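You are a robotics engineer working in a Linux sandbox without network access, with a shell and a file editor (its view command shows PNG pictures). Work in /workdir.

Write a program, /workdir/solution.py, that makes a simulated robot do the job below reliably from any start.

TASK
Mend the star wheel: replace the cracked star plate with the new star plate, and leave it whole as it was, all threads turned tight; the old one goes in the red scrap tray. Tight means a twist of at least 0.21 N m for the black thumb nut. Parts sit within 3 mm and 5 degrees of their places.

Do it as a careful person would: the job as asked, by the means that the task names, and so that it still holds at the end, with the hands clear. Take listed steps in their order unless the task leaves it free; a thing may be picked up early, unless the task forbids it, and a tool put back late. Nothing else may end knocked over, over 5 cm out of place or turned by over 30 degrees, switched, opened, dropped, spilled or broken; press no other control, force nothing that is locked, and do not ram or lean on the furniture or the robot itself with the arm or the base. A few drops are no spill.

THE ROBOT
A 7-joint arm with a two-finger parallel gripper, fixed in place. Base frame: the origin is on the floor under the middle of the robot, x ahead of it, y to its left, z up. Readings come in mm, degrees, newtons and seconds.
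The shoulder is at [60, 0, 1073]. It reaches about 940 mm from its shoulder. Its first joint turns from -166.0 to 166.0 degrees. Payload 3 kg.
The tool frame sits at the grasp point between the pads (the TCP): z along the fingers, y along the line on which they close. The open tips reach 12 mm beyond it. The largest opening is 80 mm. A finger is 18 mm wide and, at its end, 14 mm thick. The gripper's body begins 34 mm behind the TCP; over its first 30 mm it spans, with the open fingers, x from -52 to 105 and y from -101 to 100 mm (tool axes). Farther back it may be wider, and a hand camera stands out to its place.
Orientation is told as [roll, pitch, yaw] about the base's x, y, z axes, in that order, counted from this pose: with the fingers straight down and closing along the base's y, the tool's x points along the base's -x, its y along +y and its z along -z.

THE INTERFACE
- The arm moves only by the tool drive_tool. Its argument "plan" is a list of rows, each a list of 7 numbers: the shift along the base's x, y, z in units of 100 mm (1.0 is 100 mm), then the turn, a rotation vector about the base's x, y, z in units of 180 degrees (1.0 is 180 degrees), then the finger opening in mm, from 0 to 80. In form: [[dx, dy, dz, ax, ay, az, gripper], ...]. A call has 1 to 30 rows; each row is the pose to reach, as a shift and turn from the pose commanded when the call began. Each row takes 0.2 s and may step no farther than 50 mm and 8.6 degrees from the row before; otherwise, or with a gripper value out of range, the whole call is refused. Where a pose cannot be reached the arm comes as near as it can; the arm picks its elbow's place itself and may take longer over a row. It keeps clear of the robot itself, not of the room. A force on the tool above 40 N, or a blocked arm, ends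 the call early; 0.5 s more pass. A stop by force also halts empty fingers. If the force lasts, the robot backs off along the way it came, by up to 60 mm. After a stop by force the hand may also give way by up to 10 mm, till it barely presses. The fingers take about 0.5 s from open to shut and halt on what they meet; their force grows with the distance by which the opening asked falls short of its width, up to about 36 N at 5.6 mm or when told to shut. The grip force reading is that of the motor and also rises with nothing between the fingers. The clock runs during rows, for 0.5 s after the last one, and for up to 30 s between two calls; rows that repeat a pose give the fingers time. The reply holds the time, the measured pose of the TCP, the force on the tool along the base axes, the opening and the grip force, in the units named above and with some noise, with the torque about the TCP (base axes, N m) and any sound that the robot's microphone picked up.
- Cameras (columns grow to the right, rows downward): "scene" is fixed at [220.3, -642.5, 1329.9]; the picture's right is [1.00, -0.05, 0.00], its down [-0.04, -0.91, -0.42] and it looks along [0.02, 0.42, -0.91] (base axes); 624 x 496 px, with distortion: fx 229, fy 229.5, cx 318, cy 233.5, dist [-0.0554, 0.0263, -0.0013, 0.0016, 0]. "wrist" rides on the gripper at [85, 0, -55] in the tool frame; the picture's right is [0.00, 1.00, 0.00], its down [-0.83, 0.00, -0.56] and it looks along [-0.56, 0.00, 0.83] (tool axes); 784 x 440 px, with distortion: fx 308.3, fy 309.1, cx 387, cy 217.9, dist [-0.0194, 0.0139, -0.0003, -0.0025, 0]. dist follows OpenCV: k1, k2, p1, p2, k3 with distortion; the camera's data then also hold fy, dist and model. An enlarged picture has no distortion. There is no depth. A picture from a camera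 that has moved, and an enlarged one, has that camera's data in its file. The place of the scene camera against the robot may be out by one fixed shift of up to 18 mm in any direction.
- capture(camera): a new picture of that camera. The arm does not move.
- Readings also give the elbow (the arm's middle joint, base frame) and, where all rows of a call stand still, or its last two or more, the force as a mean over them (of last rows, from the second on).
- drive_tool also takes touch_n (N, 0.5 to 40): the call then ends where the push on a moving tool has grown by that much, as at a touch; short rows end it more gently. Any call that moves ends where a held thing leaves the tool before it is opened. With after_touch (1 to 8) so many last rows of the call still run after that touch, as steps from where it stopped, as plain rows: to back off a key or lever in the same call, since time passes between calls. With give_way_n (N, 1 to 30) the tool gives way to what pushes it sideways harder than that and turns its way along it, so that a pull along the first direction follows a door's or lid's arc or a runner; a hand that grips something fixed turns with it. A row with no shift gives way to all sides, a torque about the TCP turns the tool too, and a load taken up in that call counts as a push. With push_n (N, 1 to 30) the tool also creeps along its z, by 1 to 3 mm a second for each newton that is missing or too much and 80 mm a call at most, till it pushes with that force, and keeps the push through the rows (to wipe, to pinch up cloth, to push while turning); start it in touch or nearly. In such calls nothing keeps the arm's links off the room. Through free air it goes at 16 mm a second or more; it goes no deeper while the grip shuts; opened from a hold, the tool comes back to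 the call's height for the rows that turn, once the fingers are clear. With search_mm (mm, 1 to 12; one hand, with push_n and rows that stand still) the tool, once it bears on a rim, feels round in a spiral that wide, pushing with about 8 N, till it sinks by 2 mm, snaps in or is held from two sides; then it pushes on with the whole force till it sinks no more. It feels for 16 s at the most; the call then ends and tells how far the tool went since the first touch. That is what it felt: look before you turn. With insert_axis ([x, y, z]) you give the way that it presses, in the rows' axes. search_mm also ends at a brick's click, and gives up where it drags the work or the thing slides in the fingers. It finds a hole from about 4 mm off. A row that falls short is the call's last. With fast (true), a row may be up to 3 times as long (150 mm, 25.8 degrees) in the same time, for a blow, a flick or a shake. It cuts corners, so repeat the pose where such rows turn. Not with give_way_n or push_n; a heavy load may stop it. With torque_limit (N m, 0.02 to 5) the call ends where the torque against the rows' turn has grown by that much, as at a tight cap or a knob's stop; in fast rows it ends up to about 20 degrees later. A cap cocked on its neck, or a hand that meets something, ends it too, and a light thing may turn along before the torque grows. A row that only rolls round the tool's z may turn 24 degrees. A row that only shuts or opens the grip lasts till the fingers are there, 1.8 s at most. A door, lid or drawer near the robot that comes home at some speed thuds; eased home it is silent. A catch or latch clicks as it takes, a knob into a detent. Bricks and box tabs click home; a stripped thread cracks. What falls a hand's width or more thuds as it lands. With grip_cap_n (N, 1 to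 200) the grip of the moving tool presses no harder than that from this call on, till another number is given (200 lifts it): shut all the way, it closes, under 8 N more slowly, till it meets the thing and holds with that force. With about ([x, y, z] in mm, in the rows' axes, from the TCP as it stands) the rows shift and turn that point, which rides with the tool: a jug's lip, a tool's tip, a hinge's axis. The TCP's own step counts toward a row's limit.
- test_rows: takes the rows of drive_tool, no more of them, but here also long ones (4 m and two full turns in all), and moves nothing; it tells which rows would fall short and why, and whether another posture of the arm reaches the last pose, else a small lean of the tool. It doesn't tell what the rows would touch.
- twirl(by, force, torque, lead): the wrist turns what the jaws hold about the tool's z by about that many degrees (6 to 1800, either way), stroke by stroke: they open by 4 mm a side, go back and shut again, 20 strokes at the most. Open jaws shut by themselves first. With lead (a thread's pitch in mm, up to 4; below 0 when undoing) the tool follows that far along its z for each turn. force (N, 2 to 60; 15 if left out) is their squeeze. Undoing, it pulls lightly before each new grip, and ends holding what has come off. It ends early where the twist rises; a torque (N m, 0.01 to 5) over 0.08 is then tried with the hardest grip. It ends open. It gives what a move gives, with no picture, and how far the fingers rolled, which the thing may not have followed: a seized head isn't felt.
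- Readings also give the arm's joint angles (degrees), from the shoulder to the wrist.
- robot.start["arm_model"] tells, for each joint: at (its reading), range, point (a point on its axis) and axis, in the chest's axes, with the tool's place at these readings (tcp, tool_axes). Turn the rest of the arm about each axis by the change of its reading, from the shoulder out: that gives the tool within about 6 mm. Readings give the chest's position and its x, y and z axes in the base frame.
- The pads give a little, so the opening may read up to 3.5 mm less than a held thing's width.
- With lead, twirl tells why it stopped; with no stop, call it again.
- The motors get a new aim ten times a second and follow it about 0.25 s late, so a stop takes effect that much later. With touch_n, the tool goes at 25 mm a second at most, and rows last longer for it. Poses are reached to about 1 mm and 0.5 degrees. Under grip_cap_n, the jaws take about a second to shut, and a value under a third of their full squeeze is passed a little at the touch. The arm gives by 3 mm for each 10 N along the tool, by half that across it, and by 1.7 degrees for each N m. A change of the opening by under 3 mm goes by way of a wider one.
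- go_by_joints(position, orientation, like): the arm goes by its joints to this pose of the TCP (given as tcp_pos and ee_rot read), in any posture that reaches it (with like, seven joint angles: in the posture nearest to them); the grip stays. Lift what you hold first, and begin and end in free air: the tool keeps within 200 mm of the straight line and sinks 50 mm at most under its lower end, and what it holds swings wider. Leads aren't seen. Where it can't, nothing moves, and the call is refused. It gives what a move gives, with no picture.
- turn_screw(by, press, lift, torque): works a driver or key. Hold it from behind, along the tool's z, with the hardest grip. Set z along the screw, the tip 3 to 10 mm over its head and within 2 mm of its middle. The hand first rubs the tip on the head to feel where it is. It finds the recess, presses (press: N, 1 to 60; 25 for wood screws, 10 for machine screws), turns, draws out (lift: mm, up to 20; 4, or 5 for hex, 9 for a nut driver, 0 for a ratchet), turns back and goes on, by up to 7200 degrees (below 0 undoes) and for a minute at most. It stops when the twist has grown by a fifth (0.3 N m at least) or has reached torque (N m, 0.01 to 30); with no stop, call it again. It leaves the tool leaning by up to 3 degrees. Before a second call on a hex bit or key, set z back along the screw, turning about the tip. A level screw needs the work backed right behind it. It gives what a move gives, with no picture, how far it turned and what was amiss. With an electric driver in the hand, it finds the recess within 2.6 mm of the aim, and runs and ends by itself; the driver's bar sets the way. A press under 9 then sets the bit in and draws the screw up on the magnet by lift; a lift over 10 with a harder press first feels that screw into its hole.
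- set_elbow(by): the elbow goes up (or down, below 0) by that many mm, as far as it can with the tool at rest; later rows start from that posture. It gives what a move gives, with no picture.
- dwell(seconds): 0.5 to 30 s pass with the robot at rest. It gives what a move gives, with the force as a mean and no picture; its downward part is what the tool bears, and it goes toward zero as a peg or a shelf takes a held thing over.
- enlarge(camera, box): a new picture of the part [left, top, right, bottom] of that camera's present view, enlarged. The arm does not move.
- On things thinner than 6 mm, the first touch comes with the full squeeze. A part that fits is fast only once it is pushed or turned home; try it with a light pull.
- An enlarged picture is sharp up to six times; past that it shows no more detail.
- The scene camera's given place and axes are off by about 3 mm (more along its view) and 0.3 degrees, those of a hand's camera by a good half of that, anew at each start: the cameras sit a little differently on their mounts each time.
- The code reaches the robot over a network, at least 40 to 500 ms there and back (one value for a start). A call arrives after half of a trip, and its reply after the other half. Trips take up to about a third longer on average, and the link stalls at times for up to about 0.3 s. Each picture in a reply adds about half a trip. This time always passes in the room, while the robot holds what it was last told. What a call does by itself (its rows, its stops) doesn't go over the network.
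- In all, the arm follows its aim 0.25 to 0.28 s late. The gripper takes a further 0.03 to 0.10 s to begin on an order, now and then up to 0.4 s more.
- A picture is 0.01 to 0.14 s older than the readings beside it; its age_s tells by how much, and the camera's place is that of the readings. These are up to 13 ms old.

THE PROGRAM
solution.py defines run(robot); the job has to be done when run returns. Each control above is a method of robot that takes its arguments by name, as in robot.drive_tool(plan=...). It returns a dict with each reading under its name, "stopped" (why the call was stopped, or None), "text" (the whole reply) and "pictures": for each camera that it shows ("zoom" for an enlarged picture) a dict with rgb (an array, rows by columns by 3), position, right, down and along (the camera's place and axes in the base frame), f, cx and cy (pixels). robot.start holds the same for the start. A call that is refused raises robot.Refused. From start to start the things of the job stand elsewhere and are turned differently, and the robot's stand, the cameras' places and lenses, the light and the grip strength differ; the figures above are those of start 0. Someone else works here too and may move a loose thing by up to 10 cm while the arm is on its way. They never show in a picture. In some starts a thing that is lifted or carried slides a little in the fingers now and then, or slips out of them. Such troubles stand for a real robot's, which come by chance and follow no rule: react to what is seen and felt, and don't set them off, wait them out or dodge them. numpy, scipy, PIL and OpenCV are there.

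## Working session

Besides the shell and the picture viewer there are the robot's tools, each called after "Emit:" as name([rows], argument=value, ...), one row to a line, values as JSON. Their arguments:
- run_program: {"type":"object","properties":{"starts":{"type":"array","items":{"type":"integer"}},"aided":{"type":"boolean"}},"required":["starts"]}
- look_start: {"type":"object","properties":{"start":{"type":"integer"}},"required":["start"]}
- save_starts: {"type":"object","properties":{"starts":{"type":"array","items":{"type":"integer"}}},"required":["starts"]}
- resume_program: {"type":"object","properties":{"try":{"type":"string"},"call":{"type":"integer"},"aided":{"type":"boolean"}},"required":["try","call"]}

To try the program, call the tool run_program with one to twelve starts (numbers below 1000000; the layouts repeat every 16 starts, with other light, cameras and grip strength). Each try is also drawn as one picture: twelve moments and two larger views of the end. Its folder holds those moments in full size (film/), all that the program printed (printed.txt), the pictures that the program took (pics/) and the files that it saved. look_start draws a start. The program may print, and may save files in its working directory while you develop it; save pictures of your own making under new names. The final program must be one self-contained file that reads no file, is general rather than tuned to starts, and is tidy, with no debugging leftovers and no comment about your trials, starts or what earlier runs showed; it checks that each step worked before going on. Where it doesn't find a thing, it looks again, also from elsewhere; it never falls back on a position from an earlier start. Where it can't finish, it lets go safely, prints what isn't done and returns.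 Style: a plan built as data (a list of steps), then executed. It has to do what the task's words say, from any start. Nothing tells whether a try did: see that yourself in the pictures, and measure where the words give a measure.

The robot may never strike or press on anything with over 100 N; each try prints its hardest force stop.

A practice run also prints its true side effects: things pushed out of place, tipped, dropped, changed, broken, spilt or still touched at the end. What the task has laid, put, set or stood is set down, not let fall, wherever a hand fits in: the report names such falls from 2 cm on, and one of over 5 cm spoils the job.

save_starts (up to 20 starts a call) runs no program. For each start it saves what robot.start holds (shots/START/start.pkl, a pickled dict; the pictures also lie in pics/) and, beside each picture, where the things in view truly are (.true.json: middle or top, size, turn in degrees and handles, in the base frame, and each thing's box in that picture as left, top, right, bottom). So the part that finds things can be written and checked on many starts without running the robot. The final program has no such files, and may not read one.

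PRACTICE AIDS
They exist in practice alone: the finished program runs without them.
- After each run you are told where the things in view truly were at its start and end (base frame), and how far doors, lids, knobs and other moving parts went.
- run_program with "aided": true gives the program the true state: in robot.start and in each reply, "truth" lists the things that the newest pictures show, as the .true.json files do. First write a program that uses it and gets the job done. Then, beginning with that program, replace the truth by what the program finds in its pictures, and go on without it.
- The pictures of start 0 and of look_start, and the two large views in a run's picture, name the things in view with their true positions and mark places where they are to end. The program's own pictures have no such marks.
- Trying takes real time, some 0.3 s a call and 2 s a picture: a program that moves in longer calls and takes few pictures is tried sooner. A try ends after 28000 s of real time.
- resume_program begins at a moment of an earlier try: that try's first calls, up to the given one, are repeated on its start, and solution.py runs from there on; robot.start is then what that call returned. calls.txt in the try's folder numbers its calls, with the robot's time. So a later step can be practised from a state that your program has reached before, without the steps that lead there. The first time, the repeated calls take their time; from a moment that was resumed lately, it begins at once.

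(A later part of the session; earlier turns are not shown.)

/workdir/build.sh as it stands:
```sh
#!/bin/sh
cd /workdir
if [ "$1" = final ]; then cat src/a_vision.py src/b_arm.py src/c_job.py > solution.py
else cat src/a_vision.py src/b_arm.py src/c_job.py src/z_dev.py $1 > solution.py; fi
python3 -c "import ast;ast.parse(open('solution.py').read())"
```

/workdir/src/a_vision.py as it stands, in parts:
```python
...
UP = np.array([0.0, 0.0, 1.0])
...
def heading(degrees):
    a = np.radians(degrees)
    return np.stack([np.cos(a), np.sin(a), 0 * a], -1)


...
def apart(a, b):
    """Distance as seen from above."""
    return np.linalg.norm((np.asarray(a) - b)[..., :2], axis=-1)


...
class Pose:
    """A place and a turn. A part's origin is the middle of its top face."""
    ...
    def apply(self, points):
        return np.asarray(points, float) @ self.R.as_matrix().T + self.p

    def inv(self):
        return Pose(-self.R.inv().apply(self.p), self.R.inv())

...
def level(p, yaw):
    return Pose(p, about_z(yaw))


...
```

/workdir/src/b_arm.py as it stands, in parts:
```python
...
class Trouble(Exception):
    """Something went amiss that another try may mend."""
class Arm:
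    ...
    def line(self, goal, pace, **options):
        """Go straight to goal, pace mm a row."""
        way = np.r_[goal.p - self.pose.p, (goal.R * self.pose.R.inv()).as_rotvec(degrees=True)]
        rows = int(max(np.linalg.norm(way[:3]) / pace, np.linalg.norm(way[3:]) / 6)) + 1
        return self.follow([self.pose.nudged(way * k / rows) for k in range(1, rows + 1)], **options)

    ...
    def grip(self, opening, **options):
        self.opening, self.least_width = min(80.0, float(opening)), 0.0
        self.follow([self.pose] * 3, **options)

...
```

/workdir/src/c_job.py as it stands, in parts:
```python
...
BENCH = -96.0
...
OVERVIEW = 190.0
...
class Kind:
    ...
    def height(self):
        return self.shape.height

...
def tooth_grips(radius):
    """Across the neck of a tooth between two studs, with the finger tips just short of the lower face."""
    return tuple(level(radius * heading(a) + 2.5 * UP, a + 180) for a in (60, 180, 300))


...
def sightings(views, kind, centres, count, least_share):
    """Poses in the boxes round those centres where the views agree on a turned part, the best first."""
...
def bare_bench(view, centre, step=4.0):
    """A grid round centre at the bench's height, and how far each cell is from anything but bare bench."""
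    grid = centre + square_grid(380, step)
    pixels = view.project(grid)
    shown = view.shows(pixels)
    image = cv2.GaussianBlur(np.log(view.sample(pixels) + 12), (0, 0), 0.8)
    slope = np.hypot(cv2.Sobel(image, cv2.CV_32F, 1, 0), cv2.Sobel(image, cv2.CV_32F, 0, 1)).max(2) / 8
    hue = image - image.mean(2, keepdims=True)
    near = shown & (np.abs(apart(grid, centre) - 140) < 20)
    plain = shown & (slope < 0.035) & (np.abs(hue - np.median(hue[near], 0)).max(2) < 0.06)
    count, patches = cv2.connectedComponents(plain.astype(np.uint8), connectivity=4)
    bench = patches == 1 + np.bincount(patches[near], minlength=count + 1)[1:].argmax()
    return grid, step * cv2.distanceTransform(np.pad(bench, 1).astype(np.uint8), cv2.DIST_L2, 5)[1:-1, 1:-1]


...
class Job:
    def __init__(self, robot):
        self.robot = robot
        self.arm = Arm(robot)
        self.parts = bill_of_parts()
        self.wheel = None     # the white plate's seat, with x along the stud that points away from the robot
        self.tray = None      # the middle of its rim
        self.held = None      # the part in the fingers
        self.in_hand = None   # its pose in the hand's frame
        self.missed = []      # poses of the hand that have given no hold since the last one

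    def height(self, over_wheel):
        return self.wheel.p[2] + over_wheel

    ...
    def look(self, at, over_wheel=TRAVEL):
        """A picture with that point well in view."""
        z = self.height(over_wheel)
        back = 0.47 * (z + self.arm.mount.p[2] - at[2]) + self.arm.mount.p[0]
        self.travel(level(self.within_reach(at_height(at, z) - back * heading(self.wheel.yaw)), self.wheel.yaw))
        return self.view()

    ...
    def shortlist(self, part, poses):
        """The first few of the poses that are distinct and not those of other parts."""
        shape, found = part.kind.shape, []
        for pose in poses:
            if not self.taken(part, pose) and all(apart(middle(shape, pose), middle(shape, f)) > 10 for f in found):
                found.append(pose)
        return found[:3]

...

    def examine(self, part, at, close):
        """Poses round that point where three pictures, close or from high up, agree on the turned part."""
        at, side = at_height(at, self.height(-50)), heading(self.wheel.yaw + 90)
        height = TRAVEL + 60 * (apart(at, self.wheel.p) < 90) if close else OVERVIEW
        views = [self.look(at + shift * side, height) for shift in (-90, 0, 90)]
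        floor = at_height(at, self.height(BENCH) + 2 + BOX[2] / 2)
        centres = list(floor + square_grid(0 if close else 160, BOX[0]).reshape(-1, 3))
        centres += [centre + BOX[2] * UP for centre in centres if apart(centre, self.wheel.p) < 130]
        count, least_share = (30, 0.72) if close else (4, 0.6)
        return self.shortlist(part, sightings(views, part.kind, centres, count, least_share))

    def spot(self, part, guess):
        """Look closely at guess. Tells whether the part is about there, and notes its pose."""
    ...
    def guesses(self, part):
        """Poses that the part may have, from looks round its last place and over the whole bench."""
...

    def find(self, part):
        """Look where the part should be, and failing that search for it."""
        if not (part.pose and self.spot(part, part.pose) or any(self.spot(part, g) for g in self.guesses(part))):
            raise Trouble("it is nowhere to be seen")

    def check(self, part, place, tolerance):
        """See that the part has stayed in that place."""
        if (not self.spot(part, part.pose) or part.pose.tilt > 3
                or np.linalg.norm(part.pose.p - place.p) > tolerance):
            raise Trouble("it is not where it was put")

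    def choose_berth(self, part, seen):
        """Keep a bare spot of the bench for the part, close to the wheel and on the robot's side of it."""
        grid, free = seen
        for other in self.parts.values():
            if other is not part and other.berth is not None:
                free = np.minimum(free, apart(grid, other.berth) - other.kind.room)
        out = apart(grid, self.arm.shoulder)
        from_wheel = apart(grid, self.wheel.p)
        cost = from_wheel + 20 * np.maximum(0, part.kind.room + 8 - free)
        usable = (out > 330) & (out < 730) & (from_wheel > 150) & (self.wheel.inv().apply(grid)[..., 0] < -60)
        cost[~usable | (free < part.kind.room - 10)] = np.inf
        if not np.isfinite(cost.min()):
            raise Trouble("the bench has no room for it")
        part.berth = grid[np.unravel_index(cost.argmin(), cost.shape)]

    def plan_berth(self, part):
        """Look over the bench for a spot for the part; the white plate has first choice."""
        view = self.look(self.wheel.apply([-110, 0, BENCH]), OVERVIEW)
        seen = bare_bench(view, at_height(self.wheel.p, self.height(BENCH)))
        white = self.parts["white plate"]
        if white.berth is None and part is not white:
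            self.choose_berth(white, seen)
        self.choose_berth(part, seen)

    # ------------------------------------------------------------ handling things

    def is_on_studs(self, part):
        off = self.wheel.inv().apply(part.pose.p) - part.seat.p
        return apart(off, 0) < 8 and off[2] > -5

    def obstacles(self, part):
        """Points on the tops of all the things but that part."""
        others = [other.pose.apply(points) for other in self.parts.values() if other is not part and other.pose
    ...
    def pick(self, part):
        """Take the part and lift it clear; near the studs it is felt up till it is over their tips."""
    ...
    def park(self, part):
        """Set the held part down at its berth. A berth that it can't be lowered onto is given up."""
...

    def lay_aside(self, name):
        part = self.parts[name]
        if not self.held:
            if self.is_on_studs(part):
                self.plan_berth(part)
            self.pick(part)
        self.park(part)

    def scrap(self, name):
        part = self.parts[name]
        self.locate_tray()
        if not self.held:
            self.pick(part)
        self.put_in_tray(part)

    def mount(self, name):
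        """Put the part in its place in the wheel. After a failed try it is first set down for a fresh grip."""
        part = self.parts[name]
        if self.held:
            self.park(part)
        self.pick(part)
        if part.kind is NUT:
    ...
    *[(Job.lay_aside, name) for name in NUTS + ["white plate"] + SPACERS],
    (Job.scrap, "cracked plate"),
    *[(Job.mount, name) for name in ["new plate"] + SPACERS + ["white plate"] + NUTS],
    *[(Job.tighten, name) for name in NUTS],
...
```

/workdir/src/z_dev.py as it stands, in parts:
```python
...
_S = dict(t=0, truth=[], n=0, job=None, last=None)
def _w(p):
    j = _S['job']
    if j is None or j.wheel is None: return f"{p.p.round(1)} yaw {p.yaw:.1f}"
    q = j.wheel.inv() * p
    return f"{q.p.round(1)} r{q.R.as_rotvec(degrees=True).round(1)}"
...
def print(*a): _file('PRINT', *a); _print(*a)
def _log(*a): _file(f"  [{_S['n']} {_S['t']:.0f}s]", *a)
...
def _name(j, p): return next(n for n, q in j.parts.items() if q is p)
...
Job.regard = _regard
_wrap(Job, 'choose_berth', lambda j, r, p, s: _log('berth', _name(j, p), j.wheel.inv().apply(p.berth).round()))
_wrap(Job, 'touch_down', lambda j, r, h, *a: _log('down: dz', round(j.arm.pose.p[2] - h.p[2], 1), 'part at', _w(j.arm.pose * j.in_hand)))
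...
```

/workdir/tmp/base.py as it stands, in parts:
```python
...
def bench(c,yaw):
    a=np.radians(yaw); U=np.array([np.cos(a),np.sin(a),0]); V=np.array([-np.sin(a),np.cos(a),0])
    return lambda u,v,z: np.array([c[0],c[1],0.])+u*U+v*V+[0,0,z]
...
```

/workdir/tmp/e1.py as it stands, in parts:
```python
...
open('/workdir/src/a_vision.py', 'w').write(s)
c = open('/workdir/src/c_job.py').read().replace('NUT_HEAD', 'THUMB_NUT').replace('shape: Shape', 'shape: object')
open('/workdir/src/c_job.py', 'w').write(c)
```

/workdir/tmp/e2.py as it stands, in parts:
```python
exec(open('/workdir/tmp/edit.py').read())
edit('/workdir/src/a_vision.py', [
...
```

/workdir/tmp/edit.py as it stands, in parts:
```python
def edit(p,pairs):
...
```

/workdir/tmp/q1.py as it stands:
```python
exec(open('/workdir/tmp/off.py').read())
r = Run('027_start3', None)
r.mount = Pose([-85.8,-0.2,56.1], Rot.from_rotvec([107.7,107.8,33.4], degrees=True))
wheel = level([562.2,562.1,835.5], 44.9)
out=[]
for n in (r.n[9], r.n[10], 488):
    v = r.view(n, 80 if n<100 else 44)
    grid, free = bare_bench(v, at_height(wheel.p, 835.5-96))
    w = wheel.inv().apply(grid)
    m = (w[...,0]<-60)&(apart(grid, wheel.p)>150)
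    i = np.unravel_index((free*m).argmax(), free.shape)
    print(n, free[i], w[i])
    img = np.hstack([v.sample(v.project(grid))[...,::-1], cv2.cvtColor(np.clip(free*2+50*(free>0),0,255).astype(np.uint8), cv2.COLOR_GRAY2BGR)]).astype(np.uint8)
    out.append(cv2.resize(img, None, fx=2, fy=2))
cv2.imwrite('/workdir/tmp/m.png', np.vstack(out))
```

```bash
cd /workdir; cp -r src tmp/src_v27; cat tmp/edit.py; cat > tmp/e28.py <<'E'
exec(open('/workdir/tmp/edit.py').read())
edit('/workdir/src/c_job.py', [
("return tuple(level(radius * heading(a) + 2.5 * UP, a + 180) for a in (60, 180, 300))",
 "return tuple(level(radius * heading(a) + 3.7 * UP, a + 180) for a in (60, 180, 300))"),
("""    count, patches = cv2.connectedComponents(plain.astype(np.uint8), connectivity=4)
""", """    _, marks, sizes, _ = cv2.connectedComponentsWithStats((~plain).astype(np.uint8))
    plain |= sizes[marks, cv2.CC_STAT_AREA] * step ** 2 < 200    # specks and stains, smaller than any part
    count, patches = cv2.connectedComponents(plain.astype(np.uint8), connectivity=4)
"""),
("""        self.missed = []      # poses of the hand that have given no hold since the last one
""", """        self.missed = []      # poses of the hand that have given no hold since the last one
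        self.lost = []        # turned parts that fell out of sight while the wheel was stripped
"""),
("""    def examine(self, part, at, close):
""", """    def borne(self, part, poses):
        \"\"\"Those of the poses in which the bench or a known thing could bear the part.\"\"\"
        obstacles = KDTree(self.obstacles(part))
        for pose in poses:
            points = pose.apply(part.kind.shape.points)
            if points[:, 2].min() < self.height(BENCH) + 12 or obstacles.query(points)[0].min() < 15:
                yield pose

    def examine(self, part, at, close):
"""),
("return self.shortlist(part, sightings(views, part.kind, centres, count, least_share))",
 "return self.shortlist(part, self.borne(part, sightings(views, part.kind, centres, count, least_share)))"),
(("    def find(self, part):", "    def check(self, part, place, tolerance):"),
'''    def search(self, part):
        """Look where the part should be, and failing that all over the bench. Tells whether it is found."""
        return bool(part.pose) and self.spot(part, part.pose) or any(self.spot(part, g) for g in self.guesses(part))

    def find(self, part):
        if not self.search(part):
            raise Trouble("it is nowhere to be seen")

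'''),
(("    def choose_berth(self, part, seen):", "    # ------------------------------------------------------------ handling things"),
'''    def choose_berth(self, part, seen):
        """A bare spot of the bench for the part, close to the wheel and on the robot's side of it, if there is one."""
        grid, free = seen
        for other in self.parts.values():
            if other is not part and other.berth is not None:
                free = np.minimum(free, apart(grid, other.berth) - other.kind.room)
        out = apart(grid, self.arm.shoulder)
        from_wheel = apart(grid, self.wheel.p)
        cost = from_wheel + 20 * np.maximum(0, part.kind.room + 8 - free)
        usable = (out > 330) & (out < 760) & (from_wheel > 150) & (self.wheel.inv().apply(grid)[..., 0] < -60)
        cost[~usable | (free < part.kind.room - 10)] = np.inf
        return grid[np.unravel_index(cost.argmin(), cost.shape)] if np.isfinite(cost.min()) else None

    def plan_berth(self, part):
        """Look over the bench for a spot to keep for the part; the white plate has first choice."""
        white = self.parts["white plate"]
        for u, v in ((0, 0), (-70, 330), (-70, -330)):
            view = self.look(self.wheel.apply([-110, v, BENCH]), OVERVIEW)
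            seen = bare_bench(view, self.wheel.apply([u, v, BENCH]))
            if white.berth is None:
                white.berth = self.choose_berth(white, seen)
            part.berth = self.choose_berth(part, seen)
            if part.berth is not None:
                return
        raise Trouble("the bench has no room for it")

'''),
(("    def lay_aside(self, name):", "    def scrap(self, name):"),
'''    def lay_aside(self, name):
        """Take the part off the wheel. If it falls out of sight it is left for later, as a plate may hide it."""
        part = self.parts[name]
        if not self.held:
            if self.is_on_studs(part):
                self.plan_berth(part)
            if part.astray and not self.search(part):
                print(f"{name} has fallen out of sight")
                part.pose = None
                return self.lost.append(part)
            self.pick(part)
        self.park(part)

    def retrieve_lost(self):
        while self.lost:
            if not self.held:
                self.pick(self.lost[0])
            self.park(self.lost[0])
            self.lost.pop(0)

'''),
("""    (Job.scrap, "cracked plate"),
""", """    (Job.retrieve_lost,),
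    (Job.scrap, "cracked plate"),
"""),
])
E
python3 tmp/e28.py; diff tmp/src_v27/c_job.py src/c_job.py | head -150; python3 tmp/q1.py
```

```text
def edit(p,pairs):
    s=open(p).read()
    for a,b in pairs:
        if isinstance(a,tuple):
            assert s.count(a[0])==1,(s.count(a[0]),a[0]); i=s.index(a[0]); j=s.index(a[1],i); s=s[:i]+b+s[j:]
        else:
            assert s.count(a)==1,(s.count(a),a); s=s.replace(a,b)
    open(p,'w').write(s)
60c60
<     return tuple(level(radius * heading(a) + 2.5 * UP, a + 180) for a in (60, 180, 300))
---
>     return tuple(level(radius * heading(a) + 3.7 * UP, a + 180) for a in (60, 180, 300))
175a176,177
>     _, marks, sizes, _ = cv2.connectedComponentsWithStats((~plain).astype(np.uint8))
>     plain |= sizes[marks, cv2.CC_STAT_AREA] * step ** 2 < 200    # specks and stains, smaller than any part
192a195
>         self.lost = []        # turned parts that fell out of sight while the wheel was stripped
262a266,273
>     def borne(self, part, poses):
>         """Those of the poses in which the bench or a known thing could bear the part."""
>         obstacles = KDTree(self.obstacles(part))
>         for pose in poses:
>             points = pose.apply(part.kind.shape.points)
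>             if points[:, 2].min() < self.height(BENCH) + 12 or obstacles.query(points)[0].min() < 15:
>                 yield pose
> 
272c283
<         return self.shortlist(part, sightings(views, part.kind, centres, count, least_share))
---
>         return self.shortlist(part, self.borne(part, sightings(views, part.kind, centres, count, least_share)))
303a315,318
>     def search(self, part):
>         """Look where the part should be, and failing that all over the bench. Tells whether it is found."""
>         return bool(part.pose) and self.spot(part, part.pose) or any(self.spot(part, g) for g in self.guesses(part))
> 
305,306c320
<         """Look where the part should be, and failing that search for it."""
<         if not (part.pose and self.spot(part, part.pose) or any(self.spot(part, g) for g in self.guesses(part))):
---
>         if not self.search(part):
316c330
<         """Keep a bare spot of the bench for the part, close to the wheel and on the robot's side of it."""
---
>         """A bare spot of the bench for the part, close to the wheel and on the robot's side of it, if there is one."""
324c338
<         usable = (out > 330) & (out < 730) & (from_wheel > 150) & (self.wheel.inv().apply(grid)[..., 0] < -60)
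---
>         usable = (out > 330) & (out < 760) & (from_wheel > 150) & (self.wheel.inv().apply(grid)[..., 0] < -60)
326,328c340
<         if not np.isfinite(cost.min()):
<             raise Trouble("the bench has no room for it")
<         part.berth = grid[np.unravel_index(cost.argmin(), cost.shape)]
---
>         return grid[np.unravel_index(cost.argmin(), cost.shape)] if np.isfinite(cost.min()) else None
331,333c343
<         """Look over the bench for a spot for the part; the white plate has first choice."""
<         view = self.look(self.wheel.apply([-110, 0, BENCH]), OVERVIEW)
<         seen = bare_bench(view, at_height(self.wheel.p, self.height(BENCH)))
---
>         """Look over the bench for a spot to keep for the part; the white plate has first choice."""
335,337c345,353
<         if white.berth is None and part is not white:
<             self.choose_berth(white, seen)
<         self.choose_berth(part, seen)
---
>         for u, v in ((0, 0), (-70, 330), (-70, -330)):
>             view = self.look(self.wheel.apply([-110, v, BENCH]), OVERVIEW)
>             seen = bare_bench(view, self.wheel.apply([u, v, BENCH]))
>             if white.berth is None:
>                 white.berth = self.choose_berth(white, seen)
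>             part.berth = self.choose_berth(part, seen)
>             if part.berth is not None:
>                 return
>         raise Trouble("the bench has no room for it")
704a721
>         """Take the part off the wheel. If it falls out of sight it is left for later, as a plate may hide it."""
708a726,729
>             if part.astray and not self.search(part):
>                 print(f"{name} has fallen out of sight")
>                 part.pose = None
>                 return self.lost.append(part)
711a733,739
>     def retrieve_lost(self):
>         while self.lost:
>             if not self.held:
>                 self.pick(self.lost[0])
>             self.park(self.lost[0])
>             self.lost.pop(0)
> 
774a803
>     (Job.retrieve_lost,),
37 47.987595 [-121.4592755   -93.55022392  -96.        ]
41 70.36279 [-93.58971619 144.08665803 -96.        ]
488 109.58758 [-152.99153188  146.81141363  -96.        ]
```

```bash
cd /workdir; cat > tmp/fumble4.py <<'E'


# dev: nut 1 falls into the hub hole
_park = Job.park
def _park2(j, part):
    if _name(j, part) == 'nut 1' and 'once' not in _S:
        _S['once'] = 1
        a = j.arm
        k = int(abs(a.mount.p[0] * 1e6)) % 2
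        a.line(Pose(j.wheel.apply([(4, 1, 35), (25, -7, 70)][k]), a.pose.R), 10)
        _log('FUMBLE', _w(a.pose * j.in_hand))
        keep = a.least_width; a.grip(44); a.grip(0); a.least_width = keep
        raise Trouble("(dropped on purpose)")
    return _park(j, part)
Job.park = _park2
E
sed -i "s/_wrap(Job, 'choose_berth', lambda j, r, p, s: _log('berth', _name(j, p), j.wheel.inv().apply(p.berth).round()))/_wrap(Job, 'choose_berth', lambda j, r, p, s: _log('berth', _name(j, p), r is not None and j.wheel.inv().apply(r).round()))/" src/z_dev.py; grep -n choose_berth src/z_dev.py; ./build.sh tmp/fumble4.py
```

```text
84:_wrap(Job, 'choose_berth', lambda j, r, p, s: _log('berth', _name(j, p), r is not None and j.wheel.inv().apply(r).round()))
```

Emit:
run_program(starts=[2,8,13], aided=true)

```text
start 2: the program ran to its end; ended at 3032 s after 1042 calls; force stops 0; side effects: none; picture: runs/028_start2/film.png
truly, at the start (base frame, mm): new star plate middle [382.0, 764.0, 763.0], turned -33.0 degrees; spacer middle [588.0, 588.0, 806.0], turned -45.0 degrees; spacer middle [572.0, 526.0, 806.0], turned -45.0 degrees; white star plate middle [562.0, 562.0, 831.0], turned -45.0 degrees; black thumb nut middle [588.0, 588.0, 844.0], turned -45.0 degrees; black thumb nut middle [526.0, 572.0, 844.0], turned -45.0 degrees; black thumb nut middle [572.0, 526.0, 844.0], turned -45.0 degrees; cracked star plate middle [562.0, 562.0, 781.0], turned -45.0 degrees; red scrap tray top [750.0, 368.0, 744.0], turned -45.0 degrees
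truly, at the end (base frame, mm): new star plate middle [563.0, 562.0, 781.0], turned -45.0 degrees; spacer middle [589.0, 589.0, 806.0], turned -45.0 degrees; white star plate middle [562.0, 562.0, 831.0], turned -44.0 degrees; black thumb nut middle [588.0, 588.0, 844.0], turned -127.0 degrees; black thumb nut middle [526.0, 572.0, 844.0], turned -29.0 degrees; black thumb nut middle [572.0, 526.0, 844.0], turned 149.0 degrees; cracked star plate middle [751.0, 367.0, 749.0], turned -45.0 degrees; red scrap tray top [750.0, 368.0, 744.0], turned -45.0 degrees; scrap tray middle [750.0, 368.0, 754.0], turned -45.0 degrees
lay aside nut 1: (dropped on purpose)
nut 1 has fallen out of sight
nut 1 is tight: 0.34 N m
nut 2 is tight: 0.44 N m
nut 3 is tight: 0.48 N m
The wheel is mended.

start 8: the program ran to its end; ended at 2568 s after 1127 calls; force stops 0; side effects: none; picture: runs/028_start8/film.png
truly, at the start (base frame, mm): new star plate middle [240.0, 622.0, 763.0], turned -33.0 degrees; spacer middle [447.0, 447.0, 806.0], turned -45.0 degrees; white star plate middle [421.0, 421.0, 831.0], turned -45.0 degrees; black thumb nut middle [447.0, 447.0, 844.0], turned -45.0 degrees; black thumb nut middle [385.0, 430.0, 844.0], turned -45.0 degrees; black thumb nut middle [430.0, 385.0, 844.0], turned -45.0 degrees; cracked star plate middle [421.0, 421.0, 781.0], turned -45.0 degrees; red scrap tray top [608.0, 226.0, 744.0], turned -45.0 degrees; scrap tray middle [608.0, 226.0, 754.0], turned -45.0 degrees
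truly, at the end (base frame, mm): new star plate middle [421.0, 420.0, 781.0], turned -45.0 degrees; spacer middle [446.0, 447.0, 806.0], turned -46.0 degrees; white star plate middle [420.0, 421.0, 831.0], turned -45.0 degrees; black thumb nut middle [447.0, 447.0, 844.0], turned 55.0 degrees; black thumb nut middle [385.0, 430.0, 844.0], turned 157.0 degrees; black thumb nut middle [430.0, 385.0, 844.0], turned 152.0 degrees; cracked star plate middle [610.0, 228.0, 749.0], turned -45.0 degrees; red scrap tray top [608.0, 226.0, 744.0], turned -45.0 degrees; scrap tray middle [608.0, 226.0, 754.0], turned -45.0 degrees
lay aside nut 1: (dropped on purpose)
nut 1 has fallen out of sight
retrieve lost: the fingers did not get round it
nut 1 is tight: 0.33 N m
nut 2 is tight: 0.42 N m
nut 3 is tight: 0.34 N m
The wheel is mended.

start 13: the program ran to its end; ended at 2705 s after 1112 calls; force stops 0; side effects: none; picture: runs/028_start13/film.png
truly, at the start (base frame, mm): new star plate middle [240.0, 622.0, 763.0], turned -33.0 degrees; spacer middle [447.0, 447.0, 806.0], turned -45.0 degrees; white star plate middle [421.0, 421.0, 831.0], turned -45.0 degrees; black thumb nut middle [447.0, 447.0, 844.0], turned -45.0 degrees; black thumb nut middle [385.0, 430.0, 844.0], turned -45.0 degrees; black thumb nut middle [430.0, 385.0, 844.0], turned -45.0 degrees; cracked star plate middle [421.0, 421.0, 781.0], turned -45.0 degrees; red scrap tray top [608.0, 226.0, 744.0], turned -45.0 degrees; scrap tray middle [608.0, 226.0, 754.0], turned -45.0 degrees
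truly, at the end (base frame, mm): new star plate middle [420.0, 421.0, 781.0], turned -45.0 degrees; spacer middle [446.0, 447.0, 806.0], turned -44.0 degrees; white star plate middle [421.0, 421.0, 831.0], turned -44.0 degrees; black thumb nut middle [447.0, 447.0, 844.0], turned 22.0 degrees; black thumb nut middle [385.0, 430.0, 844.0], turned -23.0 degrees; black thumb nut middle [430.0, 385.0, 844.0], turned -30.0 degrees; cracked star plate middle [610.0, 225.0, 749.0], turned -45.0 degrees; red scrap tray top [608.0, 226.0, 744.0], turned -45.0 degrees; scrap tray middle [608.0, 226.0, 754.0], turned -45.0 degrees
lay aside nut 1: (dropped on purpose)
nut 1 has fallen out of sight
nut 1 is tight: 0.33 N m
nut 2 is tight: 0.42 N m
nut 3 is tight: 0.43 N m
The wheel is mended.
```

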